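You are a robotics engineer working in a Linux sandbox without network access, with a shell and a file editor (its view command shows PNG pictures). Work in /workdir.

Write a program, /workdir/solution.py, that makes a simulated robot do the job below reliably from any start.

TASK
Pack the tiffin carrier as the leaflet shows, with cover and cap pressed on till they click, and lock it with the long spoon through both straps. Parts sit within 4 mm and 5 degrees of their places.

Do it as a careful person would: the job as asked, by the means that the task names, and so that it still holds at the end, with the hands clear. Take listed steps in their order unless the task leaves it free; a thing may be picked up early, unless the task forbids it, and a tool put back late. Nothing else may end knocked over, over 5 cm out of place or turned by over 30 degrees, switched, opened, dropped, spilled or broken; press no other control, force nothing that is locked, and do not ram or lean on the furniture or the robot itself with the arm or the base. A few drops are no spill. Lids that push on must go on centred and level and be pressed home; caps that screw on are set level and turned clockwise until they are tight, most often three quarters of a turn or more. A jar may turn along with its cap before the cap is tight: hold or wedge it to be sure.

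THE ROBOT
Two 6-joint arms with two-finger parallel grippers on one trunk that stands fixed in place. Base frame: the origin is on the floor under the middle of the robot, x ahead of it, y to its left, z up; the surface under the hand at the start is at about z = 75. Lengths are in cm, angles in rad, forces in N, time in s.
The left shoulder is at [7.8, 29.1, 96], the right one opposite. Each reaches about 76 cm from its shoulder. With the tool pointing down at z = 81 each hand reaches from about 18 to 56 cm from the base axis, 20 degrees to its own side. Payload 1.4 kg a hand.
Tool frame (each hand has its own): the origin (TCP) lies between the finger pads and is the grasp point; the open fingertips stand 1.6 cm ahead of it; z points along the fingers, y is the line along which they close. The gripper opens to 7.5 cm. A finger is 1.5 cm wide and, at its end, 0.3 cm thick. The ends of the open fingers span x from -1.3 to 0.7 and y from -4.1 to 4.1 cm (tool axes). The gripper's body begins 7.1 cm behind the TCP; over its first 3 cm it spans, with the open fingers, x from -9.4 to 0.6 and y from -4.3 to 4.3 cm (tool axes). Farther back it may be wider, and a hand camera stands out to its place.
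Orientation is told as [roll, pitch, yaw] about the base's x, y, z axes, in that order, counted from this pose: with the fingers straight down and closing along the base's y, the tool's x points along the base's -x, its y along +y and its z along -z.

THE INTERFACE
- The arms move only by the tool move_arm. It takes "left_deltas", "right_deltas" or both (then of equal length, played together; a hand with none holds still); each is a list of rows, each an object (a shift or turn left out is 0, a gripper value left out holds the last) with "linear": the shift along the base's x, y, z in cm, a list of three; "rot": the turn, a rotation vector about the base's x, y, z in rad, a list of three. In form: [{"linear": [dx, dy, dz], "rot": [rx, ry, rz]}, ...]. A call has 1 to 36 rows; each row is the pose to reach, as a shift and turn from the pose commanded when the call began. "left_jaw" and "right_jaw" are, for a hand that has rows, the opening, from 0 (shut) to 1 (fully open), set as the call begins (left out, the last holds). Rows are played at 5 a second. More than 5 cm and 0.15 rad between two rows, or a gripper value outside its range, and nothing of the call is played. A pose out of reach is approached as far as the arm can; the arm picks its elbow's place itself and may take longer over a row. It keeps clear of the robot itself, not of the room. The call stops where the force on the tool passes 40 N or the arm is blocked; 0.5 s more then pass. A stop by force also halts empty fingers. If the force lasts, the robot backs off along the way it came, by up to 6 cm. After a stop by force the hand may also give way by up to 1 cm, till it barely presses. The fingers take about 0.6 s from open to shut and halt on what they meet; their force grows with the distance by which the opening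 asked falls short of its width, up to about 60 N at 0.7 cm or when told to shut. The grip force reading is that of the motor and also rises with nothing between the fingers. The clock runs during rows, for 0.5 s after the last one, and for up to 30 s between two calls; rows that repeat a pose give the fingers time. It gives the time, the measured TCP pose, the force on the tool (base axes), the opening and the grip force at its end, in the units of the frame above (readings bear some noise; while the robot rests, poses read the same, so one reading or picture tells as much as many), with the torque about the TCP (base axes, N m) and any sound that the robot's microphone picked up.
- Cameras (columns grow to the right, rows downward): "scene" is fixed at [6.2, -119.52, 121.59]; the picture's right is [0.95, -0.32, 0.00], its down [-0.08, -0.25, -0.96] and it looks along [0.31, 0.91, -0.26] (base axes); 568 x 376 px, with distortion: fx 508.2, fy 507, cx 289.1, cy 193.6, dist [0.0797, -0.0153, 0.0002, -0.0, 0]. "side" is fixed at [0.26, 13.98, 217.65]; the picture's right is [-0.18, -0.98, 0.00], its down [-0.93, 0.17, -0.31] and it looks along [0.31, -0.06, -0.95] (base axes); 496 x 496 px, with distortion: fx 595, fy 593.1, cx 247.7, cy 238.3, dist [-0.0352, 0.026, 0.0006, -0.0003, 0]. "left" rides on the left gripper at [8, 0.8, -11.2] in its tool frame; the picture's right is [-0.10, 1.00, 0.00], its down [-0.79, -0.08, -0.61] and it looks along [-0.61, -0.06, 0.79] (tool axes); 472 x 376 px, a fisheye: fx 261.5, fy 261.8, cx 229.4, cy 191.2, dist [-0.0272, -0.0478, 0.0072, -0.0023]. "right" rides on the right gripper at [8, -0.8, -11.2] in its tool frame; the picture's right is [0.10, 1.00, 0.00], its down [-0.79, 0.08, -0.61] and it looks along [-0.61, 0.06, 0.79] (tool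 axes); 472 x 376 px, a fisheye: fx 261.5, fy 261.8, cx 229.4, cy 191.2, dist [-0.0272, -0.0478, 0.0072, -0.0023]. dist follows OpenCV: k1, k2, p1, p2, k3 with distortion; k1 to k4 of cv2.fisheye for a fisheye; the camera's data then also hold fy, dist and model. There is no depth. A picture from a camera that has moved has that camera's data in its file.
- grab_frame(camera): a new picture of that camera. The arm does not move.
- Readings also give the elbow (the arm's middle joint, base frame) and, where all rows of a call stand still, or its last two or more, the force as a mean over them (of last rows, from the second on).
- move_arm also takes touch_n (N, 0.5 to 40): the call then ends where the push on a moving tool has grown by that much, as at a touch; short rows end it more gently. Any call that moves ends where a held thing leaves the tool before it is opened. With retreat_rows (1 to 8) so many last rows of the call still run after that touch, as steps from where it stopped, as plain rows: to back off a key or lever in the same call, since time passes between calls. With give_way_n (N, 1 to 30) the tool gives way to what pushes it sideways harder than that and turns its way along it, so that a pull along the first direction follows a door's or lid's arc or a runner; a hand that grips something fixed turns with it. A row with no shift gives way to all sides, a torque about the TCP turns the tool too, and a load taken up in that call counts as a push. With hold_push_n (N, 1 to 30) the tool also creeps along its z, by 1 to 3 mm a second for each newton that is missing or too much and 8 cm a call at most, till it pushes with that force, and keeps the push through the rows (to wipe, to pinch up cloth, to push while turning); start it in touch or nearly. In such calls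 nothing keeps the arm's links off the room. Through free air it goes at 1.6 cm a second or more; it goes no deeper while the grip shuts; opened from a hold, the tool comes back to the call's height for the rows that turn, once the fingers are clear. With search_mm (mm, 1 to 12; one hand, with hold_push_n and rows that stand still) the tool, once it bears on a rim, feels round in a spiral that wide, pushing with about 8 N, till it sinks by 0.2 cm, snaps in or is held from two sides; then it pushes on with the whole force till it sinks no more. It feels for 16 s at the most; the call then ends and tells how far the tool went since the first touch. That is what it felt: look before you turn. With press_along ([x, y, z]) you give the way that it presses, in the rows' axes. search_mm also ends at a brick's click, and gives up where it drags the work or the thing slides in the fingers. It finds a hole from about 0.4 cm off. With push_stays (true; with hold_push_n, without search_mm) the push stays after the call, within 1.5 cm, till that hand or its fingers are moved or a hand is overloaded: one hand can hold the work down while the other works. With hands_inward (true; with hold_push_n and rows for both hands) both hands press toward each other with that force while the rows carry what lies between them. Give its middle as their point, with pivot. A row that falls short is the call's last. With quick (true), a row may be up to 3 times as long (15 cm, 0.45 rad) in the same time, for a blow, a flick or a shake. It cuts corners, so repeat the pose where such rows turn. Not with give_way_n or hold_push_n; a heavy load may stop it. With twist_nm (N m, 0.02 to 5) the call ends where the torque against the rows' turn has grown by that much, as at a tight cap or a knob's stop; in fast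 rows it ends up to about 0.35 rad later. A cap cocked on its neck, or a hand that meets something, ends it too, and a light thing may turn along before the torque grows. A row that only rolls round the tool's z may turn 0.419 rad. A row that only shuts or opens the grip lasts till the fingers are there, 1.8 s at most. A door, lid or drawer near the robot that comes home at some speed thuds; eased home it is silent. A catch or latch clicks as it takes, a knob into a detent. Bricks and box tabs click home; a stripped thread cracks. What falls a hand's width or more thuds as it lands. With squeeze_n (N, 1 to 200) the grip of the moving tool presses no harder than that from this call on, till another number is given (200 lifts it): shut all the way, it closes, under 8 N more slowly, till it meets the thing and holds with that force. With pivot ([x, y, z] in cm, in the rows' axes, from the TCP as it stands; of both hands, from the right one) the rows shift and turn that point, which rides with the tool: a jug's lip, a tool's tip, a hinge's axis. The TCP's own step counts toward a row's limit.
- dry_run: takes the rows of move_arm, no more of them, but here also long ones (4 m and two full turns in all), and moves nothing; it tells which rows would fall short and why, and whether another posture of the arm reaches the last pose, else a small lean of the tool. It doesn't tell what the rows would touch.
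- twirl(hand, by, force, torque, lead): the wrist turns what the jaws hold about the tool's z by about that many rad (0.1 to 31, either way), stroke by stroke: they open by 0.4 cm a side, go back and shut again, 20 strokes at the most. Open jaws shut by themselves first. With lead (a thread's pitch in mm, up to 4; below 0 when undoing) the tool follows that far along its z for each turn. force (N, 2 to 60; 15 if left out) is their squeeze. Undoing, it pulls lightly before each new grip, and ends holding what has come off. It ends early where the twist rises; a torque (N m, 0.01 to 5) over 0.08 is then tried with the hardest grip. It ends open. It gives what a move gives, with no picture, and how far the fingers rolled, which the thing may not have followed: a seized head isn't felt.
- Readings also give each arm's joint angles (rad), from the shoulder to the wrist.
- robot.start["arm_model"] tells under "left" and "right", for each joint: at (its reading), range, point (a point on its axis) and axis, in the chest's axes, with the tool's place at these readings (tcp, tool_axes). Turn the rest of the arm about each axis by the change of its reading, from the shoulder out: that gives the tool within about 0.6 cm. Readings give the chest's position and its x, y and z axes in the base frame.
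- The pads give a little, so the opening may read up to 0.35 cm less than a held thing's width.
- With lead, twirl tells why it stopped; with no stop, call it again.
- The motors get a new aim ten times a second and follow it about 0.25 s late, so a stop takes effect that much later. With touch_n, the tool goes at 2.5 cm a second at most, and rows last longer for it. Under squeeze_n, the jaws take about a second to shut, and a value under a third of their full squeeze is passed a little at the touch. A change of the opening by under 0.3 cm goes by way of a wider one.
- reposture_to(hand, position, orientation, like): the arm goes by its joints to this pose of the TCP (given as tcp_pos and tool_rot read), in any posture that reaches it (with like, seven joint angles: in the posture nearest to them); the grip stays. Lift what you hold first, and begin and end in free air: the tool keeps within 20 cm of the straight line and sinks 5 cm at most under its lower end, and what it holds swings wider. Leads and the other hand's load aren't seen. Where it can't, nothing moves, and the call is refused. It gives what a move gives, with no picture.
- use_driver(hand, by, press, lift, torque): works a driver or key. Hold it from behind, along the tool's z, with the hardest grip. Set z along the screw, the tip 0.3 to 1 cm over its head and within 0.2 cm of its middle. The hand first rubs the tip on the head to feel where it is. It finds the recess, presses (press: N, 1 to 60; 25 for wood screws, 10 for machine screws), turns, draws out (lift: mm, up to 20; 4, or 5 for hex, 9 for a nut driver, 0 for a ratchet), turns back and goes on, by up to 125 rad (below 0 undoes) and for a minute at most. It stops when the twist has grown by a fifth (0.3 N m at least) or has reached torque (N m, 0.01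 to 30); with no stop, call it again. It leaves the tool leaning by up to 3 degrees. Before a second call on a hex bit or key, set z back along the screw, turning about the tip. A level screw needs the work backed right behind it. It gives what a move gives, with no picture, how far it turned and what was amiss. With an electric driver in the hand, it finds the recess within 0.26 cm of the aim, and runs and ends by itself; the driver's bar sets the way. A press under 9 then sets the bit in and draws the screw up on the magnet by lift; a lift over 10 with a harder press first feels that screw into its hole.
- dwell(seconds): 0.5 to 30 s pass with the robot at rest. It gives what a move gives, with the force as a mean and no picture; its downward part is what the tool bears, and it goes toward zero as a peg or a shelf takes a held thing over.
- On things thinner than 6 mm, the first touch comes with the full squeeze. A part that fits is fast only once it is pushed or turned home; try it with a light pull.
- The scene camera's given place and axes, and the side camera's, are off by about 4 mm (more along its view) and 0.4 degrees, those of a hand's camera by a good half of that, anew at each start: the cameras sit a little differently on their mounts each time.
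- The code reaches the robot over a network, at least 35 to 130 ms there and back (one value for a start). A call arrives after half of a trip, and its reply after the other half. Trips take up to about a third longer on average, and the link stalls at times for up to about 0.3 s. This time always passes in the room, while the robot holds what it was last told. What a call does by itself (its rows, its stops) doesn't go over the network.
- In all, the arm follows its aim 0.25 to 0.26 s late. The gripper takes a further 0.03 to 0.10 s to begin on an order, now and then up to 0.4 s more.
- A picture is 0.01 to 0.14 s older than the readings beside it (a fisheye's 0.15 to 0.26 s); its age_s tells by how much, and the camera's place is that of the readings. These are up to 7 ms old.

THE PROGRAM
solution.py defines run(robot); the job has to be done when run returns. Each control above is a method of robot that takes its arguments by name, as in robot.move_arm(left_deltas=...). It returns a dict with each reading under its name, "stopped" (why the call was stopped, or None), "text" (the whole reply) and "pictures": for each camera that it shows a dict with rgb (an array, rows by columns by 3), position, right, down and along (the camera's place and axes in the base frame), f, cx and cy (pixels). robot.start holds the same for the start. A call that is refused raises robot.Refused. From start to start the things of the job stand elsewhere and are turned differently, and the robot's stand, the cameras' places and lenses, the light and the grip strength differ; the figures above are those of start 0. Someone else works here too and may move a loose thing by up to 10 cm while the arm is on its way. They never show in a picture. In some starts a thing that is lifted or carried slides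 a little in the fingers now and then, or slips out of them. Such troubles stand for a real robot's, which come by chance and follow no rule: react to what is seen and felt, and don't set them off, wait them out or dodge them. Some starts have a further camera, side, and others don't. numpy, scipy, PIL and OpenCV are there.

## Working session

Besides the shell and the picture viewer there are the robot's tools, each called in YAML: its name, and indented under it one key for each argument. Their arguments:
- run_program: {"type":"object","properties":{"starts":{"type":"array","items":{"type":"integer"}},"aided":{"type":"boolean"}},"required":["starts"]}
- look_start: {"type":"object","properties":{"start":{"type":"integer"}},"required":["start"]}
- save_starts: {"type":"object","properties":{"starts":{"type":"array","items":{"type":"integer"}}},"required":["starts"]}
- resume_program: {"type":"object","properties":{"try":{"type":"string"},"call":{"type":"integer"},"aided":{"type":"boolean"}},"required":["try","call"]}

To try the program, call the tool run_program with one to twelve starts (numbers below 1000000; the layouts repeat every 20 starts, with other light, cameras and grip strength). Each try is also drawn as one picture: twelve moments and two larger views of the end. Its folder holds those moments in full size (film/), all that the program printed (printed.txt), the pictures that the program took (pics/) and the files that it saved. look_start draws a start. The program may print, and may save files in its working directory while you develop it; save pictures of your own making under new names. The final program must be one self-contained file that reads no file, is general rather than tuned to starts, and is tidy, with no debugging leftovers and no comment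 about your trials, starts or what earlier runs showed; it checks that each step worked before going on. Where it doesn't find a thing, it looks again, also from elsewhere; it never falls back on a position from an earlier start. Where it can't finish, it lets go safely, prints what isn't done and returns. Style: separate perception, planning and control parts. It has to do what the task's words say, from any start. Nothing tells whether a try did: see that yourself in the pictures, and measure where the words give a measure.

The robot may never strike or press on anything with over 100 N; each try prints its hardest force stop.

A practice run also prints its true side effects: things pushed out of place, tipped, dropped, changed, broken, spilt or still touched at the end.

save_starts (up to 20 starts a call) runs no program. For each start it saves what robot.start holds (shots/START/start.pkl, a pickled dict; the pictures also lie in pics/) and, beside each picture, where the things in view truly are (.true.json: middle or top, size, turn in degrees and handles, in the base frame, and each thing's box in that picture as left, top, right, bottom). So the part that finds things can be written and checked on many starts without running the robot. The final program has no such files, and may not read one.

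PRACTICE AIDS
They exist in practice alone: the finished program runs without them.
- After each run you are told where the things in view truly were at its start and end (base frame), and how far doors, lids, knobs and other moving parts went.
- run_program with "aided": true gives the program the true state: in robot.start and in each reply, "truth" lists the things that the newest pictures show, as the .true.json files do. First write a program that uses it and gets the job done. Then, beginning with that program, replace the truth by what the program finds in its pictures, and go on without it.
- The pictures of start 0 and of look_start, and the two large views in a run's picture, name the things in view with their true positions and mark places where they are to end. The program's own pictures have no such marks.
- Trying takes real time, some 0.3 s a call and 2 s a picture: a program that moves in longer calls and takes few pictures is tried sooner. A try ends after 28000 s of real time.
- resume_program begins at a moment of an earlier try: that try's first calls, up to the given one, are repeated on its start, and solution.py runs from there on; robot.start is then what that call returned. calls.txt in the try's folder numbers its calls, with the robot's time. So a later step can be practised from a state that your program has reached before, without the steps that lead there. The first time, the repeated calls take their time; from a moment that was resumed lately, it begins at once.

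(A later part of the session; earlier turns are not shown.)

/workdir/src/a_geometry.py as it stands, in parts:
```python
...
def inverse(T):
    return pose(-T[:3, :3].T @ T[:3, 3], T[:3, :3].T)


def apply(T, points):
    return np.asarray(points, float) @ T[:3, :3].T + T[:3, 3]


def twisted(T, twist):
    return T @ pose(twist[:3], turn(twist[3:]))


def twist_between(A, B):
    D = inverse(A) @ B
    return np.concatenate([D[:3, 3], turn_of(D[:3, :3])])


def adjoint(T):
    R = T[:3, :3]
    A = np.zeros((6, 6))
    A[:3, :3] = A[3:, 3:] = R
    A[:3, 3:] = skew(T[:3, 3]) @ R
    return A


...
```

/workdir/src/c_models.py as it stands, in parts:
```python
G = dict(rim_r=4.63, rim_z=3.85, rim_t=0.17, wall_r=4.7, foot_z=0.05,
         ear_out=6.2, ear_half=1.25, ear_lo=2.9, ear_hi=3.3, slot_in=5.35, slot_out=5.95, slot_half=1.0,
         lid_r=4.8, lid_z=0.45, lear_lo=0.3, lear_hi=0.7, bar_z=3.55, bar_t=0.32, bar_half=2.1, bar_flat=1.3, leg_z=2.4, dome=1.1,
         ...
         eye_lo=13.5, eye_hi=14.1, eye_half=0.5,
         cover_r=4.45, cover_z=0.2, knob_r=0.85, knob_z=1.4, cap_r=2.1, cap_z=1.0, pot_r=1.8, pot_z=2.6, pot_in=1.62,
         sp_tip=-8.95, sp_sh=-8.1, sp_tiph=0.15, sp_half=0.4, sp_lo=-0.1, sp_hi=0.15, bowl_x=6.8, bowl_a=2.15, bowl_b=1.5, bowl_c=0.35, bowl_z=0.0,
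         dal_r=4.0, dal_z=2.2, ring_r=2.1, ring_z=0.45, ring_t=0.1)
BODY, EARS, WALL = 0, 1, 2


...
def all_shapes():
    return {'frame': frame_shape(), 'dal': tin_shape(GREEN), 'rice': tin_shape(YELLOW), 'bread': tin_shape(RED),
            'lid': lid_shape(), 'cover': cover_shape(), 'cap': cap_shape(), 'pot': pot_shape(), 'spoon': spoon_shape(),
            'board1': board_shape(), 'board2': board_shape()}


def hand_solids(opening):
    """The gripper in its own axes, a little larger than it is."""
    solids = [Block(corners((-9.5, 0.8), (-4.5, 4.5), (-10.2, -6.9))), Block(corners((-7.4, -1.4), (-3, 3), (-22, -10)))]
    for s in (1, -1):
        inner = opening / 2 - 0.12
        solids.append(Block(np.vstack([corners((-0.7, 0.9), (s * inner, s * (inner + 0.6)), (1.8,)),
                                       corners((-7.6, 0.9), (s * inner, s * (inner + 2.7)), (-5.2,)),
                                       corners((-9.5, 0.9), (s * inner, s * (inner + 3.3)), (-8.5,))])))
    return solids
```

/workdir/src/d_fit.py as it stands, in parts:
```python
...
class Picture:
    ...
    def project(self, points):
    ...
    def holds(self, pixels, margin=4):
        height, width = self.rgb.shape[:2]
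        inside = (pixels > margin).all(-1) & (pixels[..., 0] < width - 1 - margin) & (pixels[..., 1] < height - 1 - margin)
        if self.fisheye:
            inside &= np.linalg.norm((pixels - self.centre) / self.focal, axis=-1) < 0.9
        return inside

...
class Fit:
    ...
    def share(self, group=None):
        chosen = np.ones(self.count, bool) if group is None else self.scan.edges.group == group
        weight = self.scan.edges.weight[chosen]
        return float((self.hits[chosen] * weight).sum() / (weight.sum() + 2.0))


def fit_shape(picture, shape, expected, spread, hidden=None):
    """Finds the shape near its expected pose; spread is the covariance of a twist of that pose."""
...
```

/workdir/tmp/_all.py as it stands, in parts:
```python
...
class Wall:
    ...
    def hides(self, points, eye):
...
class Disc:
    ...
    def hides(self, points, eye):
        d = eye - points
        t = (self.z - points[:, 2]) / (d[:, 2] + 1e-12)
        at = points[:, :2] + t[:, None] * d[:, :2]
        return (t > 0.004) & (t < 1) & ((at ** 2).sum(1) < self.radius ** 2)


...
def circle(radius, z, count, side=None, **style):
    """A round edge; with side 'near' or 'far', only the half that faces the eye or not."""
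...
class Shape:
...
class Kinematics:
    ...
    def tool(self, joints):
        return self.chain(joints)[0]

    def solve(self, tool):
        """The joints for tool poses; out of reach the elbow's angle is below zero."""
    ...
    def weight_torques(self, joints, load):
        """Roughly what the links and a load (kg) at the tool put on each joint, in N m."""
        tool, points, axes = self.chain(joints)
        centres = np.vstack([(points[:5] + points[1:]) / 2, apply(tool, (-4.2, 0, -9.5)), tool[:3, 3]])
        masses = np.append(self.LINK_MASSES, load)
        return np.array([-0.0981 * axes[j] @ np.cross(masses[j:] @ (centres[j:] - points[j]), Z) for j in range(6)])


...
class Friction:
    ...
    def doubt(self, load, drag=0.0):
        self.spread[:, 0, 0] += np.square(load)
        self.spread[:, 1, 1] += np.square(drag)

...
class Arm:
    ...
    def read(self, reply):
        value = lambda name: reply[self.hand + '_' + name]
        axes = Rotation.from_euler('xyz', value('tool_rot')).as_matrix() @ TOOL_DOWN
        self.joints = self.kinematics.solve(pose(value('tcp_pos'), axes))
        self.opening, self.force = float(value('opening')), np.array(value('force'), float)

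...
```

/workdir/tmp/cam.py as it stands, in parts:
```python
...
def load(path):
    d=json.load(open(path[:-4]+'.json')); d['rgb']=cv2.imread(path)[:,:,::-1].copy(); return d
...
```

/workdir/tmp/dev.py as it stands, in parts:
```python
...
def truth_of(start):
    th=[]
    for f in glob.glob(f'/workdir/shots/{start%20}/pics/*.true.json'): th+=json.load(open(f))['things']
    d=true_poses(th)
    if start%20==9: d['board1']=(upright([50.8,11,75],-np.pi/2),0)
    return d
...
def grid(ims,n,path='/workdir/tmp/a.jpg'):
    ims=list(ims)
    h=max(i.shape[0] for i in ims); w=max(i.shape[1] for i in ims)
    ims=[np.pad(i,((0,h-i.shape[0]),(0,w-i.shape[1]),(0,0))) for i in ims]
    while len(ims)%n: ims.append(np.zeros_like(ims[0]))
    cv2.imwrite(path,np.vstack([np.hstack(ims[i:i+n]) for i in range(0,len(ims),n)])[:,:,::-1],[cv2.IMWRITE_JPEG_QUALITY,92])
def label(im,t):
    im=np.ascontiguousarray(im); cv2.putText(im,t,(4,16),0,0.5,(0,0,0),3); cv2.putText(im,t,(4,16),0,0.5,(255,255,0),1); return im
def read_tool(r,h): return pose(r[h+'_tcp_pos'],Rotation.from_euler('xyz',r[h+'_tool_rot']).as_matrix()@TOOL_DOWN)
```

run_program:
  starts: [32,33,34,35,36,37,38,39]

```text
start 32: the program ran to its end; ended at 43 s after 22 calls; force stops 0; side effects: none; picture: runs/011_start32/film.png
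truly, at the start (base frame, cm): carrier frame middle [58.2, 1.1, 82.6], turned -79.0 degrees; dal tin middle [42.2, -0.9, 77.0], turned 55.0 degrees; rice tin middle [43.6, -18.1, 77.8], turned -146.0 degrees; bread tin middle [36.1, 36.2, 77.8], turned 17.0 degrees; pickle pot middle [49.1, 37.8, 77.1], turned -76.0 degrees; carrier lid middle [41.6, -35.7, 77.8], turned 28.0 degrees; locking spoon middle [57.9, -25.4, 76.9], turned -89.0 degrees; dal cover middle [41.1, 17.9, 76.5], turned 106.0 degrees; pot cap middle [58.0, 38.8, 76.0], turned 13.0 degrees; first tiffin board middle [44.7, 26.4, 75.4], turned -94.0 degrees; second tiffin board middle [51.9, -27.5, 76.0], turned -89.0 degrees; teaspoon middle [59.5, 28.0, 75.7], turned -84.0 degrees; tumbler middle [63.0, 14.5, 79.6], turned -90.0 degrees
truly, at the end (base frame, cm): carrier frame middle [58.2, 1.1, 82.6], turned -79.0 degrees; dal tin middle [42.2, -0.9, 77.0], turned 55.0 degrees; rice tin middle [43.6, -18.1, 77.8], turned -146.0 degrees; bread tin middle [36.1, 36.2, 77.8], turned 17.0 degrees; pickle pot middle [49.1, 37.8, 77.1], turned -76.0 degrees; carrier lid middle [41.6, -35.7, 77.8], turned 28.0 degrees; locking spoon middle [57.9, -25.4, 76.9], turned -89.0 degrees; dal cover middle [41.1, 17.9, 76.5], turned 106.0 degrees; pot cap middle [58.0, 38.8, 76.0], turned 13.0 degrees; first tiffin board middle [44.7, 26.4, 75.4], turned -94.0 degrees; second tiffin board middle [51.9, -27.5, 76.0], turned -89.0 degrees

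start 33: the program ran to its end; ended at 43 s after 22 calls; force stops 0; side effects: none; picture: runs/011_start33/film.png
truly, at the start (base frame, cm): carrier frame middle [35.1, -4.1, 82.6], turned 142.0 degrees; dal tin middle [32.6, 14.3, 77.8], turned 176.0 degrees; rice tin middle [33.5, -22.1, 77.8], turned -111.0 degrees; bread tin middle [31.9, 36.8, 77.8], turned -61.0 degrees; pickle pot middle [43.9, 37.9, 76.8], turned 155.0 degrees; carrier lid middle [34.3, -42.2, 77.8], turned -89.0 degrees; locking spoon middle [50.1, -31.9, 76.9], turned -89.0 degrees; dal cover middle [47.3, 12.5, 76.5], turned -90.0 degrees; pot cap middle [46.8, 23.5, 76.3], turned -90.0 degrees; first tiffin board middle [40.8, 21.0, 75.4], turned -90.0 degrees; tumbler middle [58.0, 9.5, 79.6], turned -90.0 degrees; teaspoon middle [54.5, 23.0, 75.7], turned -84.0 degrees; second tiffin board middle [44.2, -34.1, 76.0], turned -89.0 degrees; mug middle [71.5, 7.5, 79.7], turned 110.0 degrees
truly, at the end (base frame, cm): carrier frame middle [35.1, -4.1, 82.6], turned 142.0 degrees; dal tin middle [32.6, 14.3, 77.8], turned 176.0 degrees; rice tin middle [33.5, -22.1, 77.8], turned -111.0 degrees; bread tin middle [31.9, 36.8, 77.8], turned -61.0 degrees; pickle pot middle [43.9, 37.9, 76.8], turned 155.0 degrees; carrier lid middle [34.3, -42.2, 77.8], turned -89.0 degrees; locking spoon middle [50.1, -31.9, 76.9], turned -89.0 degrees; dal cover middle [47.3, 12.5, 76.5], turned -90.0 degrees; pot cap middle [46.8, 23.5, 76.3], turned -90.0 degrees; first tiffin board middle [40.8, 21.0, 75.4], turned -90.0 degrees; tumbler middle [58.0, 9.5, 79.6], turned -90.0 degrees; second tiffin board middle [44.2, -34.1, 76.0], turned -89.0 degrees

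start 34: the program ran to its end; ended at 39 s after 22 calls; force stops 0; side effects: none; picture: runs/011_start34/film.png
truly, at the start (base frame, cm): carrier frame middle [50.6, -15.9, 82.6], turned -41.0 degrees; dal tin middle [30.4, 8.0, 77.8], turned 17.0 degrees; rice tin middle [33.6, -22.9, 77.4], turned -42.0 degrees; bread tin middle [30.8, 32.0, 77.6], turned 140.0 degrees; pickle pot middle [42.4, 27.9, 77.1], turned 137.0 degrees; carrier lid middle [33.7, -51.0, 77.8], turned 38.0 degrees; locking spoon middle [50.0, -41.2, 76.9], turned -91.0 degrees; dal cover middle [46.3, 6.0, 76.5], turned -90.0 degrees; pot cap middle [35.8, -9.8, 75.5], turned -61.0 degrees; second tiffin board middle [43.9, -43.1, 76.0], turned -91.0 degrees; first tiffin board middle [39.8, 14.5, 75.4], turned -90.0 degrees; tumbler middle [58.0, -0.5, 79.6], turned -90.0 degrees; teaspoon middle [54.5, 13.0, 75.7], turned -84.0 degrees
truly, at the end (base frame, cm): carrier frame middle [50.6, -15.9, 82.6], turned -41.0 degrees; dal tin middle [30.4, 8.0, 77.8], turned 17.0 degrees; rice tin middle [33.6, -22.9, 77.4], turned -42.0 degrees; bread tin middle [30.8, 32.0, 77.6], turned 140.0 degrees; pickle pot middle [42.4, 27.9, 77.1], turned 137.0 degrees; carrier lid middle [33.7, -51.0, 77.8], turned 38.0 degrees; locking spoon middle [50.0, -41.2, 76.9], turned -91.0 degrees; dal cover middle [46.3, 6.0, 76.5], turned -90.0 degrees; pot cap middle [35.8, -9.8, 75.5], turned -61.0 degrees; first tiffin board middle [39.8, 14.5, 75.4], turned -90.0 degrees; tumbler middle [58.0, -0.5, 79.6], turned -90.0 degrees; teaspoon middle [54.5, 13.0, 75.7], turned -84.0 degrees

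start 35: the program ran to its end; ended at 40 s after 22 calls; force stops 0; side effects: none; picture: runs/011_start35/film.png
truly, at the start (base frame, cm): carrier frame middle [53.5, -9.7, 82.6], turned -42.0 degrees; dal tin middle [36.1, 7.1, 77.8], turned 31.0 degrees; rice tin middle [34.5, -12.9, 77.0], turned 134.0 degrees; bread tin middle [35.6, 24.3, 77.8], turned 45.0 degrees; pickle pot middle [52.9, 31.6, 77.1], turned -61.0 degrees; carrier lid middle [38.2, -49.9, 77.8], turned 173.0 degrees; locking spoon middle [54.6, -35.4, 76.9], turned -89.0 degrees; dal cover middle [50.9, 7.8, 76.5], turned -89.0 degrees; pot cap middle [48.6, 19.0, 76.3], turned -62.0 degrees; second tiffin board middle [48.6, -37.5, 76.0], turned -89.0 degrees; first tiffin board middle [44.3, 16.1, 75.4], turned -89.0 degrees; tumbler middle [63.0, 4.5, 79.6], turned -90.0 degrees
truly, at the end (base frame, cm): carrier frame middle [53.5, -9.7, 82.6], turned -42.0 degrees; dal tin middle [36.1, 7.1, 77.8], turned 31.0 degrees; rice tin middle [34.5, -12.9, 77.0], turned 134.0 degrees; bread tin middle [35.6, 24.3, 77.8], turned 45.0 degrees; pickle pot middle [52.9, 31.6, 77.1], turned -61.0 degrees; carrier lid middle [38.2, -49.9, 77.8], turned 173.0 degrees; locking spoon middle [54.6, -35.4, 76.9], turned -89.0 degrees; dal cover middle [50.9, 7.8, 76.5], turned -89.0 degrees; pot cap middle [48.6, 19.0, 76.3], turned -62.0 degrees; first tiffin board middle [44.3, 16.1, 75.4], turned -89.0 degrees; tumbler middle [63.0, 4.5, 79.6], turned -90.0 degrees

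start 36: the program ran to its end; ended at 39 s after 22 calls; force stops 0; side effects: none; picture: runs/011_start36/film.png
truly, at the start (base frame, cm): carrier frame middle [43.2, -6.9, 82.6], turned 71.0 degrees; dal tin middle [39.1, 10.4, 77.8], turned 44.0 degrees; rice tin middle [43.3, -28.5, 77.8], turned -179.0 degrees; bread tin middle [43.2, 28.4, 77.8], turned -89.0 degrees; pickle pot middle [44.5, 40.5, 76.3], turned 160.0 degrees; carrier lid middle [46.5, -44.9, 77.8], turned -166.0 degrees; locking spoon middle [58.0, -31.5, 76.9], turned -90.0 degrees; dal cover middle [55.6, 12.1, 76.5], turned -89.0 degrees; pot cap middle [55.3, 41.1, 75.5], turned 174.0 degrees; second tiffin board middle [52.0, -33.5, 76.0], turned -90.0 degrees; first tiffin board middle [49.0, 20.5, 75.4], turned -89.0 degrees
truly, at the end (base frame, cm): carrier frame middle [43.2, -6.9, 82.6], turned 71.0 degrees; dal tin middle [39.1, 10.4, 77.8], turned 44.0 degrees; rice tin middle [43.3, -28.5, 77.8], turned -179.0 degrees; bread tin middle [43.2, 28.4, 77.8], turned -89.0 degrees; pickle pot middle [44.5, 40.5, 76.3], turned 160.0 degrees; carrier lid middle [46.5, -44.9, 77.8], turned -166.0 degrees; locking spoon middle [58.0, -31.5, 76.9], turned -90.0 degrees; dal cover middle [55.6, 12.1, 76.5], turned -89.0 degrees; pot cap middle [55.3, 41.1, 75.5], turned 174.0 degrees; first tiffin board middle [49.0, 20.5, 75.4], turned -89.0 degrees; second tiffin board middle [52.0, -33.5, 76.0], turned -90.0 degrees

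start 37: the program ran to its end; ended at 43 s after 22 calls; force stops 0; side effects: none; picture: runs/011_start37/film.png
truly, at the start (base frame, cm): carrier frame middle [51.5, 2.7, 82.6], turned -89.0 degrees; dal tin middle [36.5, 24.3, 77.8], turned 151.0 degrees; rice tin middle [43.7, -13.1, 77.8], turned 75.0 degrees; bread tin middle [39.1, 45.7, 77.8], turned 26.0 degrees; pickle pot middle [50.5, 30.0, 77.1], turned -144.0 degrees; carrier lid middle [40.9, -29.8, 77.8], turned 151.0 degrees; locking spoon middle [56.5, -21.2, 76.9], turned -92.0 degrees; dal cover middle [51.5, 16.7, 76.5], turned -23.0 degrees; pot cap middle [35.4, 4.1, 75.5], turned 83.0 degrees; first tiffin board middle [45.8, 31.0, 75.4], turned -90.0 degrees; second tiffin board middle [50.5, -22.9, 76.0], turned -92.0 degrees; toothpick holder middle [37.8, -46.1, 76.4], turned -46.0 degrees; tumbler middle [63.0, 19.5, 79.6], turned -90.0 degrees; holder cap middle [35.4, -48.4, 76.4], turned -49.0 degrees; teaspoon middle [59.5, 33.0, 75.7], turned -84.0 degrees
truly, at the end (base frame, cm): carrier frame middle [51.5, 2.7, 82.6], turned -89.0 degrees; dal tin middle [36.5, 24.3, 77.8], turned 151.0 degrees; rice tin middle [43.7, -13.1, 77.8], turned 75.0 degrees; bread tin middle [39.1, 45.7, 77.8], turned 26.0 degrees; pickle pot middle [50.5, 30.0, 77.1], turned -144.0 degrees; carrier lid middle [40.9, -29.8, 77.8], turned 151.0 degrees; locking spoon middle [56.5, -21.2, 76.9], turned -92.0 degrees; dal cover middle [51.5, 16.7, 76.5], turned -23.0 degrees; pot cap middle [35.4, 4.1, 75.5], turned 83.0 degrees; first tiffin board middle [45.8, 31.0, 75.4], turned -90.0 degrees; second tiffin board middle [50.5, -22.9, 76.0], turned -92.0 degrees

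start 38: the program ran to its end; ended at 44 s after 22 calls; force stops 0; side effects: none; picture: runs/011_start38/film.png
truly, at the start (base frame, cm): carrier frame middle [49.9, -12.4, 82.6], turned -92.0 degrees; dal tin middle [33.6, 12.6, 77.8], turned 30.0 degrees; rice tin middle [37.6, -27.1, 77.8], turned -95.0 degrees; bread tin middle [33.0, 30.4, 77.8], turned 74.0 degrees; pickle pot middle [42.5, -2.7, 76.3], turned -168.0 degrees; carrier lid middle [36.2, -46.8, 77.8], turned -95.0 degrees; locking spoon middle [48.7, -37.9, 76.9], turned -95.0 degrees; dal cover middle [32.6, -12.5, 75.7], turned 148.0 degrees; pot cap middle [47.6, 26.6, 76.3], turned 58.0 degrees; first tiffin board middle [40.5, 17.6, 75.4], turned -91.0 degrees; second tiffin board middle [42.5, -39.4, 76.0], turned -95.0 degrees; tumbler middle [58.0, 4.5, 79.6], turned -90.0 degrees; teaspoon middle [54.5, 18.0, 75.7], turned -84.0 degrees; toothpick holder middle [32.8, -61.1, 76.4], turned -46.0 degrees; leaflet middle [71.6, -34.6, 88.3], turned -93.0 degrees
truly, at the end (base frame, cm): carrier frame middle [49.9, -12.4, 82.6], turned -92.0 degrees; dal tin middle [33.6, 12.6, 77.8], turned 30.0 degrees; rice tin middle [37.6, -27.1, 77.8], turned -95.0 degrees; bread tin middle [33.0, 30.4, 77.8], turned 74.0 degrees; pickle pot middle [42.5, -2.7, 76.3], turned -168.0 degrees; carrier lid middle [36.2, -46.8, 77.8], turned -95.0 degrees; locking spoon middle [48.7, -37.9, 76.9], turned -95.0 degrees; dal cover middle [32.6, -12.5, 75.7], turned 148.0 degrees; pot cap middle [47.6, 26.6, 76.3], turned 58.0 degrees; first tiffin board middle [40.5, 17.6, 75.4], turned -91.0 degrees; tumbler middle [58.0, 4.5, 79.6], turned -90.0 degrees; teaspoon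 middle [54.5, 18.0, 75.7], turned -84.0 degrees

start 39: the program ran to its end; ended at 42 s after 22 calls; force stops 0; side effects: none; picture: runs/011_start39/film.png
truly, at the start (base frame, cm): carrier frame middle [47.9, 7.2, 82.6], turned -12.0 degrees; dal tin middle [27.6, 26.3, 77.8], turned 114.0 degrees; rice tin middle [28.1, -12.9, 77.8], turned 65.0 degrees; bread tin middle [26.9, 44.3, 77.8], turned -163.0 degrees; pickle pot middle [30.3, 11.8, 76.3], turned -106.0 degrees; carrier lid middle [34.4, -33.9, 77.8], turned -174.0 degrees; locking spoon middle [45.7, -21.2, 76.9], turned -91.0 degrees; dal cover middle [42.3, 22.5, 76.5], turned -90.0 degrees; pot cap middle [42.3, 46.7, 76.3], turned 93.0 degrees; first tiffin board middle [35.8, 31.0, 75.4], turned -90.0 degrees; tumbler middle [53.0, 19.5, 79.6], turned -90.0 degrees; teaspoon middle [49.5, 33.0, 75.7], turned -84.0 degrees; second tiffin board middle [39.7, -23.1, 76.0], turned -91.0 degrees; mug middle [66.5, 17.5, 79.7], turned 110.0 degrees; leaflet middle [63.2, -22.0, 88.3], turned -91.0 degrees
truly, at the end (base frame, cm): carrier frame middle [47.9, 7.2, 82.6], turned -12.0 degrees; dal tin middle [27.6, 26.3, 77.8], turned 114.0 degrees; rice tin middle [28.1, -12.9, 77.8], turned 65.0 degrees; bread tin middle [26.9, 44.3, 77.8], turned -163.0 degrees; pickle pot middle [30.3, 11.8, 76.3], turned -106.0 degrees; carrier lid middle [34.4, -33.9, 77.8], turned -174.0 degrees; locking spoon middle [45.7, -21.2, 76.9], turned -91.0 degrees; dal cover middle [42.3, 22.5, 76.5], turned -90.0 degrees; pot cap middle [42.3, 46.7, 76.3], turned 93.0 degrees; first tiffin board middle [35.8, 31.0, 75.4], turned -90.0 degrees; second tiffin board middle [39.7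, -23.1, 76.0], turned -91.0 degrees; teaspoon middle [49.5, 33.0, 75.7], turned -84.0 degrees; leaflet middle [63.2, -22.0, 88.3], turned -91.0 degrees; tumbler middle [53.0, 19.5, 79.6], turned -90.0 degrees
```

View /workdir/tmp/a.jpg

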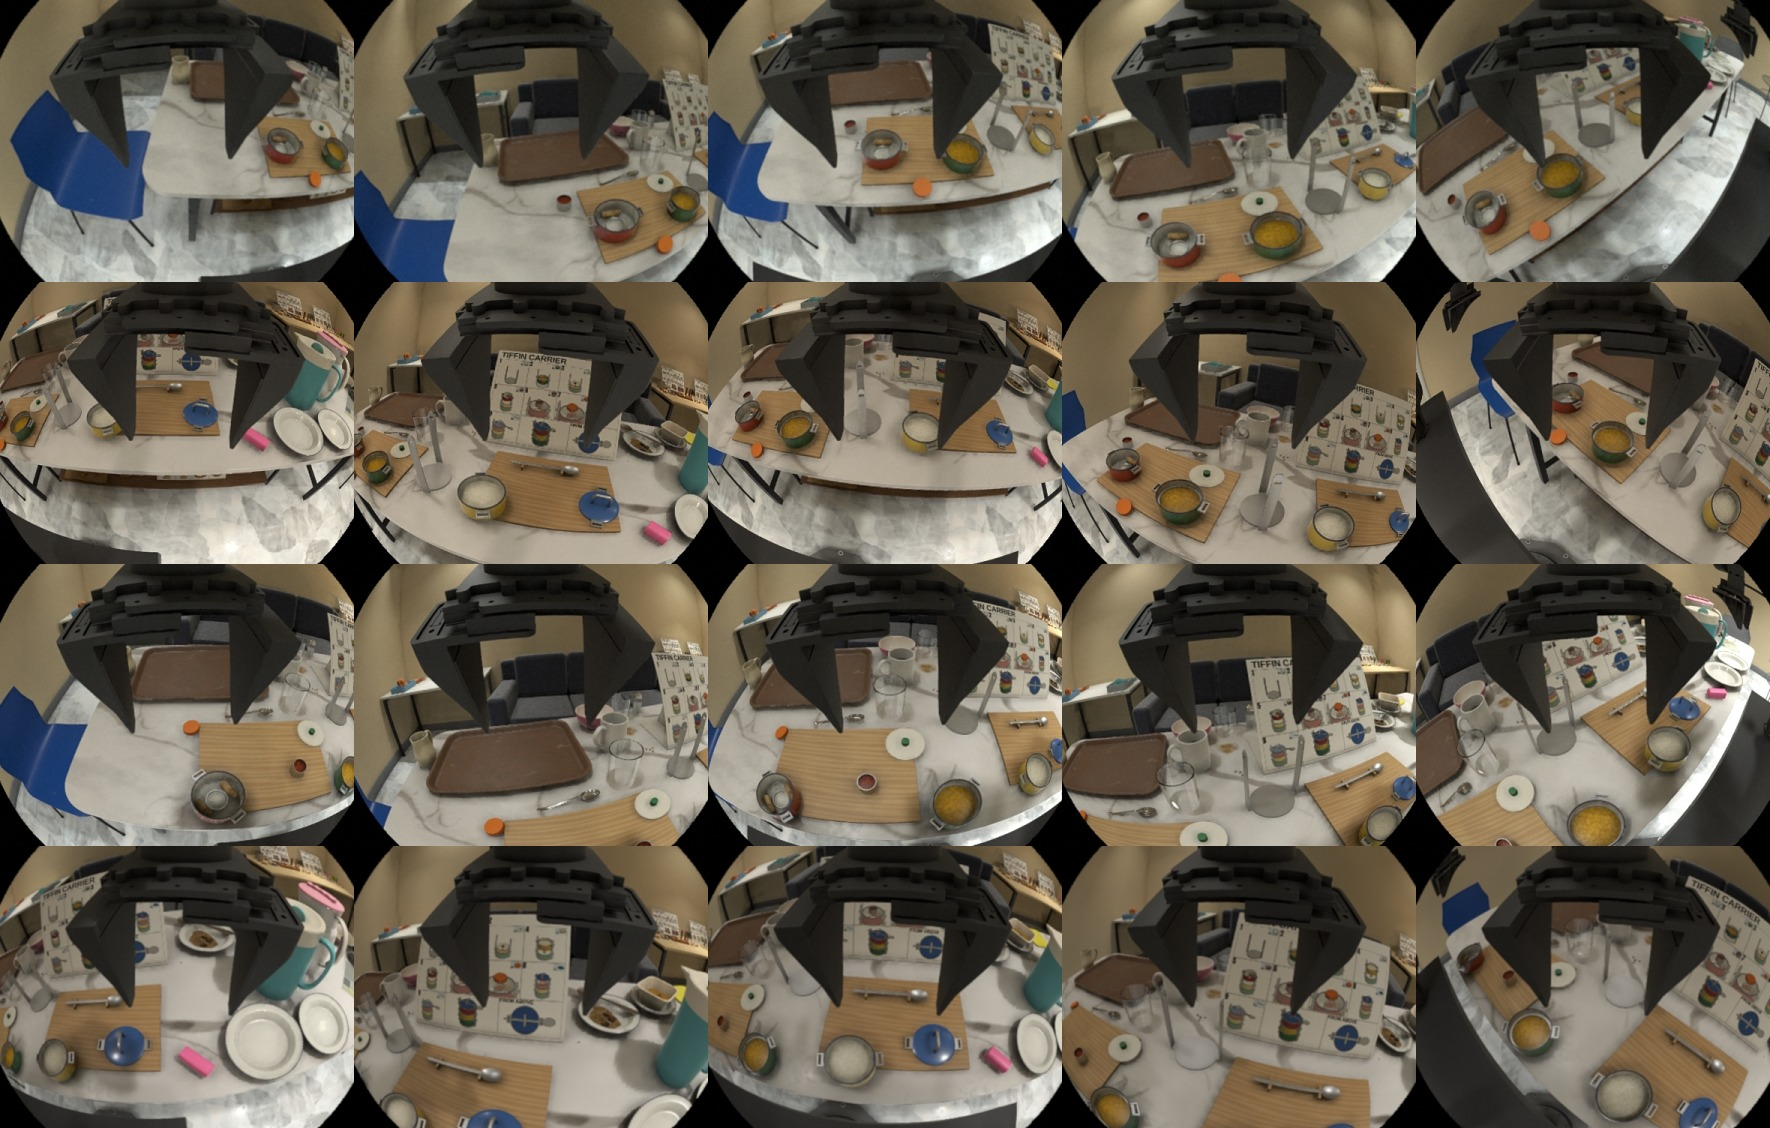

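```bash
cd /workdir; cat > src/f_world.py <<'E'


# ======================================================================================
# Perception 3: one Kalman filter for the arms' hidden errors and the poses of all things.
# ======================================================================================

TABLE, BOARD = 75.0, 0.8
HANDS = ('left', 'right')
SHAPES = all_shapes()


def spread_of(shift, rise, tilt, yaw):
    return np.diag(np.square([shift, shift, rise, tilt, tilt, yaw]))


class Posture:
    """What an arm reads at one moment, and the side from which each joint came."""

    def __init__(self, joints, side, opening, load=0.0):
        self.joints, self.side, self.opening, self.load = np.array(joints), np.array(side), opening, load


class View:
    """A hand camera's picture with the postures of both arms."""

    def __init__(self, picture, postures):
        self.picture, self.hand, self.postures = picture, picture.camera, postures


class World:
    """Poses are kept in the axes of a parent: the room (None), a hand or another thing."""
    OFFSET, SAG, PLAY, DRIFT, MOUNT = (slice(6 * i, 6 * i + 6) for i in range(5))
    ERRORS = np.array([[0, 0, 0, 0, 0, 0], [0, 1.5, 1.5, 10, 10, 0], [-3, -1.3, -0.7, -0.3, -1.1, -1.7],
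                       [0, 0, 0, 0, 0, 0], [0, 0, 0, -4, 1, 0]]).ravel() * 1e-3
    DOUBTS = np.array([[28, 28, 28, 28, 28, 28], [0, 1.2, 1.5, 6, 6, 6], [0.8, 0.8, 0.8, 0.8, 0.8, 0.8],
                       [1, 1.2, 1.5, 1.8, 1.8, 1.8], [250, 250, 250, 5, 5, 5]]).ravel() * 1e-3
    FLOOR = spread_of(0.025, 0.04, 0.005, 0.004)

    def __init__(self, kinematics, mounts, postures):
        self.kinematics, self.mounts, self.postures = kinematics, mounts, dict(postures)
        self.errors = {hand: self.ERRORS.copy() for hand in HANDS}
        self.index = {hand: slice(30 * i, 30 * i + 30) for i, hand in enumerate(HANDS)}
        self.index.update({name: slice(60 + 6 * i, 66 + 6 * i) for i, name in enumerate(SHAPES)})
        self.spread = np.diag(np.concatenate([self.DOUBTS, self.DOUBTS, np.zeros(6 * len(SHAPES))]) ** 2)
        self.local, self.parent = {}, {}

    def copy(self):
        other = World(self.kinematics, self.mounts, self.postures)
        other.errors = {hand: errors.copy() for hand, errors in self.errors.items()}
        other.spread, other.local, other.parent = self.spread.copy(), dict(self.local), dict(self.parent)
        return other

    def assume(self, postures):
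        """The arms are now in these postures; the unexplained part of their errors fades with the way gone."""
        for hand, posture in postures.items():
            way = np.linalg.norm(posture.joints - self.postures[hand].joints)
            kept = np.exp(-way / 0.4 - (0.08 if way > 1e-4 else 0))
            drift = np.arange(len(self.spread))[self.index[hand]][self.DRIFT]
            self.errors[hand][self.DRIFT] *= kept
            self.spread[drift] *= kept
            self.spread[:, drift] *= kept
            self.spread[drift, drift] += (1 - kept ** 2) * self.DOUBTS[self.DRIFT] ** 2
            self.postures[hand] = posture

    def _causes(self, hand, posture):
        torques = self.kinematics[hand].weight_torques(posture.joints, posture.load)
        return np.hstack([np.eye(6), np.diag(torques), np.diag(posture.side), np.eye(6)])

    def joint_error(self, hand, posture=None):
        return self._causes(hand, posture or self.postures[hand]) @ self.errors[hand][:24]

    def true_joints(self, hand):
        return self.postures[hand].joints + self.joint_error(hand)

    def mount(self, hand):
        return twisted(self.mounts[hand], self.errors[hand][self.MOUNT])

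    def pose(self, name):
        """The pose in the room of a thing or a hand."""
        if name is None:
            return np.eye(4)
        if name in HANDS:
            return self.kinematics[name].tool(self.true_joints(name))
        return self.pose(self.parent[name]) @ self.local[name]

    def camera(self, hand):
        return self.pose(hand) @ self.mount(hand)

    def _slope(self, name):
        """How the twist of a pose follows from the filter's unknowns."""
        if name in self.local:
            slope = adjoint(inverse(self.local[name])) @ self._slope(self.parent[name])
            slope[:, self.index[name]] += np.eye(6)
            return slope
        slope = np.zeros((6, len(self.spread)))
        if name is not None:
            jacobian = self.kinematics[name].jacobian(self.true_joints(name))
            slope[:, self.index[name]][:, :24] = jacobian @ self._causes(name, self.postures[name])
        return slope

    def _between(self, base, name):
        relative = inverse(self.pose(base)) @ self.pose(name)
        return relative, self._slope(name) - adjoint(inverse(relative)) @ self._slope(base)

    def between(self, base, name):
        """A thing's pose in the axes of another, with its covariance."""
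        relative, slope = self._between(base, name)
        return relative, slope @ self.spread @ slope.T

    def _from_camera(self, hand, name):
        relative, slope = self._between(hand, name)
        relative = inverse(self.mount(hand)) @ relative
        slope[:, self.index[hand]][:, self.MOUNT] -= adjoint(inverse(relative))
        return relative, slope

    def put(self, name, local, spread, parent=None):
        """Starts a thing afresh."""
        index = self.index[name]
        self.spread[index] = self.spread[:, index] = 0
        self.spread[index, index] = spread
        self.local[name], self.parent[name] = local, parent

    def forget(self, name):
        for child in self.children(name):
            self.attach(child, None)
        del self.local[name], self.parent[name]

    def children(self, name):
        return [child for child, parent in self.parent.items() if parent == name]

    def attach(self, name, parent):
        """From now on the thing rides with this parent."""
        relative, slope = self._between(parent, name)
        change = np.eye(len(self.spread))
        change[self.index[name]] = slope
        self.spread = change @ self.spread @ change.T
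        self.local[name], self.parent[name] = relative, parent

    def loosen(self, name, spread, about_pose=None):
        """The thing may have moved, by a twist of its own pose or of another pose in its axes."""
        lever = np.eye(6) if about_pose is None else adjoint(about_pose)
        self.spread[self.index[name], self.index[name]] += lever @ spread @ lever.T

    def _correct(self, slope, pull, shrink):
        cross = self.spread @ slope.T
        step = cross @ pull
        self.spread -= cross @ shrink @ cross.T
        self.spread = (self.spread + self.spread.T) / 2
        for hand in HANDS:
            self.errors[hand] += step[self.index[hand]]
        for name in self.local:
            self.local[name] = twisted(self.local[name], step[self.index[name]])

    def tell(self, base, name, relative, doubts):
        """Takes in that a thing has this pose in the axes of another, each twist component within its doubt."""
        expected, slope = self._between(base, name)
        shrink = np.linalg.inv(slope @ self.spread @ slope.T + np.diag(np.square(doubts)))
        self._correct(slope, shrink @ twist_between(expected, relative), shrink)

    def hider(self, hand, but=None):
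        """Tells which points, in the camera's axes, lie behind a gripper or a thing."""
        camera = self.camera(hand)
        blockers = [(Shape([], hand_solids(self.postures[h].opening)), self.pose(h)) for h in HANDS]
        blockers += [(SHAPES[name], self.pose(name)) for name in self.local if name != but and name not in BOARDS]

        def hidden(points):
            behind = np.zeros(len(points), bool)
            for shape, place in blockers:
                seen_from = inverse(place) @ camera
                behind |= shape.hides(apply(seen_from, points), seen_from[:3, 3])
            return behind
        return hidden

    def fit(self, view, name):
        """Fits a thing where the filter expects it; None if too little of it would be in sight."""
        expected, slope = self._from_camera(view.hand, name)
        margin = -250 if name in BOARDS else -70
        if expected[2, 3] < 0 or not view.picture.holds(view.picture.project(expected[:3, 3]), margin):
            return None
        spread = slope @ self.spread @ slope.T + self.FLOOR
        fit = fit_shape(view.picture, SHAPES[name], expected, spread, self.hider(view.hand, name))
        if fit is None or fit.count < 20:
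            return None
        off = twist_between(expected, fit.relative)
        fit.surprise = float(off @ np.linalg.solve(spread, off))
        return fit

    def accept(self, view, name, fit):
        expected, slope = self._from_camera(view.hand, name)
        spread = slope @ self.spread @ slope.T + self.FLOOR
        information = fit.information / max(1.0, fit.surprise / 12)
        pull = np.linalg.solve(spread, twist_between(expected, fit.relative))
        shrink = np.linalg.solve(np.eye(6) + information @ spread, information)
        full = np.linalg.solve(np.eye(6) + fit.information @ spread, fit.information)
        measured = np.linalg.lstsq(full, pull, rcond=1e-7)[0]
        self._correct(slope, shrink @ measured if fit.surprise > 12 else pull, shrink)
E
python - <<'E'
import re
p='/workdir/src/c_models.py'; s=open(p).read()
s=s.replace("rim_r=4.63, rim_z=3.85, rim_t=0.17","rim_r=4.66, rim_z=3.87, rim_t=0.14").replace("ear_hi=3.3,","ear_hi=3.35,").replace("knob_r=0.85","knob_r=0.87")
s=s.replace("BODY, EARS, WALL = 0, 1, 2","BODY, EARS, WALL = 0, 1, 2\nTINS, BOARDS = ('dal', 'rice', 'bread'), ('board1', 'board2')")
s=s.replace("def hand_solids(opening):\n","def hand_solids(opening):\n    return _hand_solids(round(opening * 10) / 10)\n\n\n@functools.lru_cache(None)\ndef _hand_solids(opening):\n")
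open(p,'w').write(s)
p='/workdir/src/a_geometry.py'; s=open(p).read(); open(p,'w').write("import functools\n\n"+s)
p='/workdir/src/d_fit.py'; s=open(p).read()
s=s.replace("inside &= np.linalg.norm((pixels - self.centre) / self.focal, axis=-1) < 0.9","inside &= np.linalg.norm((pixels - self.centre) / self.focal, axis=-1) < 0.915 - margin / self.focal[0]")
open(p,'w').write(s)
E
cat >> tmp/dev.py <<'E'
def survey_data(st):
    S,log=pickle.load(open(glob.glob(f'/workdir/runs/01[01]_start{st}/log.pkl')[0],'rb'))
    K={h:Kinematics(S,h) for h in HANDS}
    mounts={h:inverse(read_tool(S,h))@Picture(h,S['pictures'][h]).given for h in HANDS}
    views=[]
    for h,p,q,side,op,oq in log:
        pic=Picture(h,p); o='left' if h=='right' else 'right'
        qq=K[h].solve(pic.given@inverse(mounts[h]))
        v=View(pic,{h:Posture(qq,side,op),o:Posture(oq,np.zeros(6),7.5)}); v.q=q; views.append(v)
    return World(K,mounts,views[0].postures),views
E
cat > tmp/c1.py <<'E'
from dev import *
out={}; res=[]
for st in range(20,40):
    W,views=survey_data(st); tr=truth_of(st)
    if st==20:
        print(W.mounts['left'],np.array([(v.q-v.postures[v.hand].joints)*1e3 for v in views]).std(0), '%.6f'%views[0].picture.given[0,3])
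    for n,(T,tilt) in tr.items(): W.put(n,T,spread_of(.06,.06,.003,.01) if not tilt else spread_of(.2,.3,.2,.05))
    t=time.time()
    for rep in range(2):
      for n in ['lid','rice','dal','bread','board1','board2','cap','cover','pot','spoon','frame']:
        for v in sorted(views,key=lambda v:np.linalg.norm(v.picture.given[:3,3]-tr[n][0][:3,3])):
            W.assume(v.postures); f=W.fit(v,n)
            if f is None: continue
            if rep: res.append((n,f.share(),f.surprise,f.count))
            if f.share()>0.55 and f.count>30: W.accept(v,n,f)
    print(st,'%.1f s'%(time.time()-t),W.errors['left'][:6]*1e3,W.errors['left'][24:27],W.errors['right'][:6]*1e3,W.errors['right'][24:27])
    out[st]=(W.errors,W.local)
pickle.dump(out,open('cal.pkl','wb'))
for n in SHAPES:
    a=np.array([r[1:] for r in res if r[0]==n]); print(n,len(a),np.percentile(a[:,0],[2,10,50,90]),np.percentile(a[:,1],[50,90,98]))
E
cd tmp; OMP_NUM_THREADS=1 OPENBLAS_NUM_THREADS=1 python c1.py
```

```text
[[ -0.1   -0.79  -0.61   8.  ]
 [  1.    -0.08  -0.06   0.72]
 [  0.    -0.61   0.79 -11.25]
 [  0.     0.     0.     1.  ]] [0.95 0.99 1.36 1.45 0.95 1.24] 14.530000
20 3.9 s [ -5.51  -0.08  -3.45 -37.96  -7.34  16.07] [-0.1  -0.65 -0.84] [  9.44  -3.63 -10.67 -17.75  14.18  15.39] [ 0.12 -0.35 -0.41]
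21 4.0 s [ 11.29 -11.9    7.59  -4.51  34.9  -28.33] [ 0.06 -0.05  0.23] [  3.43  -6.6   -5.75  13.58  14.72 -20.53] [0.22 0.04 0.15]
22 4.0 s [  5.93   1.54  -7.94 -13.64  26.18  57.5 ] [-0.01 -0.06 -0.36] [ -7.19  -5.3  -11.73  29.5  -14.55 -12.04] [ 0.11 -0.03  0.13]
23 3.6 s [  0.23  -2.64 -12.    46.75 -11.39  25.95] [0.07 0.28 0.53] [ -3.4  -19.15   1.31  24.78  -9.43  45.8 ] [0.07 0.1  0.26]
24 3.7 s [ 12.75  -1.77   4.83 -33.99  40.93 -15.07] [ 0.2  -0.01 -0.3 ] [ 12.76   8.64 -15.36 -29.54  39.19 -69.93] [ 0.49 -0.72 -0.  ]
25 3.7 s [  1.2   -0.63 -10.69  35.06 -21.58   7.54] [-0.1   0.06  0.5 ] [ -2.76  -2.22 -12.13  12.43  -0.13 -21.64] [ 0.25 -0.18 -0.24]
26 3.3 s [  4.23  -2.01 -15.29  27.08   5.53 -45.36] [ 0.04 -0.01  0.01] [ -6.57  -4.83  -2.71  40.47   6.96 -52.1 ] [0.24 0.5  0.77]
27 3.6 s [-15.91  -6.13  -4.26 -51.75 -17.07 -21.72] [ 0.16 -0.68 -0.95] [-24.15   8.11 -23.54  58.78 -47.42 -39.75] [0.3  0.09 0.65]
28 3.9 s [  8.3   -3.87   4.55 -18.41  39.16 -19.46] [ 0.28 -0.19 -0.93] [ -6.54   0.41 -19.5   53.59  18.27  21.92] [0.34 0.21 0.27]
29 4.0 s [ -8.35  15.47 -20.34  12.41 -26.36  14.86] [-0.34 -0.15 -0.08] [  9.33   6.6  -25.86  41.51  45.74 -57.43] [0.35 0.05 0.42]
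30 3.7 s [-17.29 -11.77  13.38 -61.75 -40.29  10.32] [ 0.17 -0.36 -0.5 ] [  0.42  -4.93 -15.23  42.65  17.86 100.88] [-0.01 -0.02  0.76]
31 3.4 s [-25.75 -21.48  -5.26 -47.96 -26.22   7.25] [ 0.3  -0.71 -0.21] [-26.38  12.47 -17.42  83.28 -13.85 -31.26] [0.61 1.03 1.04]
32 3.8 s [-10.92   7.11 -16.06  -9.25 -32.38  -5.07] [ 0.06 -0.11  0.01] [ -3.26  -1.33 -19.24  26.8    0.56   4.03] [ 0.29 -0.34 -0.16]
33 3.6 s [ 16.03  29.98 -17.96  19.81 -27.43  21.94] [ 0.06  0.4  -0.22] [ -1.61 -23.57  16.1  -46.15 -28.73  34.14] [-0.35 -0.39 -0.83]
34 3.7 s [ -9.91  -7.75   0.1  -31.03 -11.37  16.03] [ 0.13 -0.5  -0.72] [ -3.61  -5.43 -14.83  29.62   2.07 -40.44] [0.45 0.11 0.96]
35 3.9 s [  13.38  -11.32    7.3     6.16   21.63 -104.43] [ 0.19  0.42 -0.47] [  6.88  -1.54 -43.44  80.09  29.95 -24.59] [ 0.06 -0.11  0.66]
36 3.8 s [ -4.15  -5.11   1.84   4.55 -28.4  -22.39] [-0.2   0.09  0.07] [  0.05 -10.16 -21.09  57.6    8.81  28.88] [0.11 0.1  1.12]
37 4.0 s [  6.35 -13.04 -11.62  30.89  18.29 -41.75] [0.09 0.36 0.43] [ -0.38 -14.3    3.76 -25.22 -20.9   33.42] [-0.07 -0.13 -0.48]
38 3.6 s [-15.38   8.58 -12.52 -20.89 -38.52  20.03] [ 0.03 -0.35 -0.47] [-10.56  -2.28  -4.69  12.7   -6.38  37.05] [0.08 0.13 0.16]
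39 3.4 s [ -6.48  -7.99 -11.22  41.32 -37.61  19.48] [-0.27  0.16  0.59] [ -4.42  -5.72  -4.32  23.66   3.88 -23.1 ] [0.19 0.2  0.29]
frame 195 [0.73 0.8  0.89 0.93] [1.19 3.54 6.85]
dal 164 [0.6  0.69 0.77 0.87] [0.91 3.57 8.11]
rice 158 [0.6  0.74 0.85 0.92] [ 1.19  4.85 13.96]
bread 122 [0.45 0.62 0.77 0.89] [0.64 2.28 6.8 ]
lid 106 [0.76 0.84 0.91 0.95] [1.15 2.88 4.65]
cover 176 [0.58 0.84 0.93 0.97] [0.64 2.46 5.26]
cap 135 [0.8  0.9  0.94 0.97] [0.49 2.   3.79]
pot 125 [0.46 0.82 0.93 0.96] [0.44 1.5  2.17]
spoon 163 [0.72 0.82 0.9  0.95] [0.48 1.8  3.32]
board1 189 [0.71 0.84 0.92 0.95] [0.86 2.95 5.57]
board2 170 [0.86 0.9  0.95 0.97] [0.94 3.03 9.42]
```

```bash
cd /workdir/tmp; cat > v3.py <<'E'
from dev import *
cal=pickle.load(open('cal.pkl','rb')); ims=[]
for st,h in [(20,'left'),(27,'left'),(28,'left'),(23,'left'),(39,'left'),(21,'left'),(31,'right'),(36,'right'),(24,'right'),(33,'right'),(34,'right'),(21,'right')]:
    W,views=survey_data(st); v=[v for v in views if v.hand==h][2]; pic=v.picture
    k=2; im=cv2.resize(np.clip(pic.raw*1.5,0,255).astype(np.uint8),None,fx=k,fy=k,interpolation=cv2.INTER_CUBIC)
    pts=np.array([[x,s*3.76,z] for s in (1,-1) for x,z in [(0.7,1.6),(-0.5,1.6),(0.7,-2),(0.7,-5),(0.7,-7.1)]])
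    for M,c in ((W.mounts[h],(0,255,0)),(twisted(W.mounts[h],cal[st][0][h][24:]),(255,0,0))):
        for p in pic.project(apply(inverse(M),pts)): cv2.circle(im,tuple(int(v) for v in np.rint((p+.5)*k-.5)),2,c,-1)
    ims.append(label(im[250:700,220:700][::-1,::-1].copy(),f'{st} {h} {cal[st][0][h][24:27]}'))
grid(ims,4)
E
OMP_NUM_THREADS=1 python v3.py
```

```text
(no output)
```

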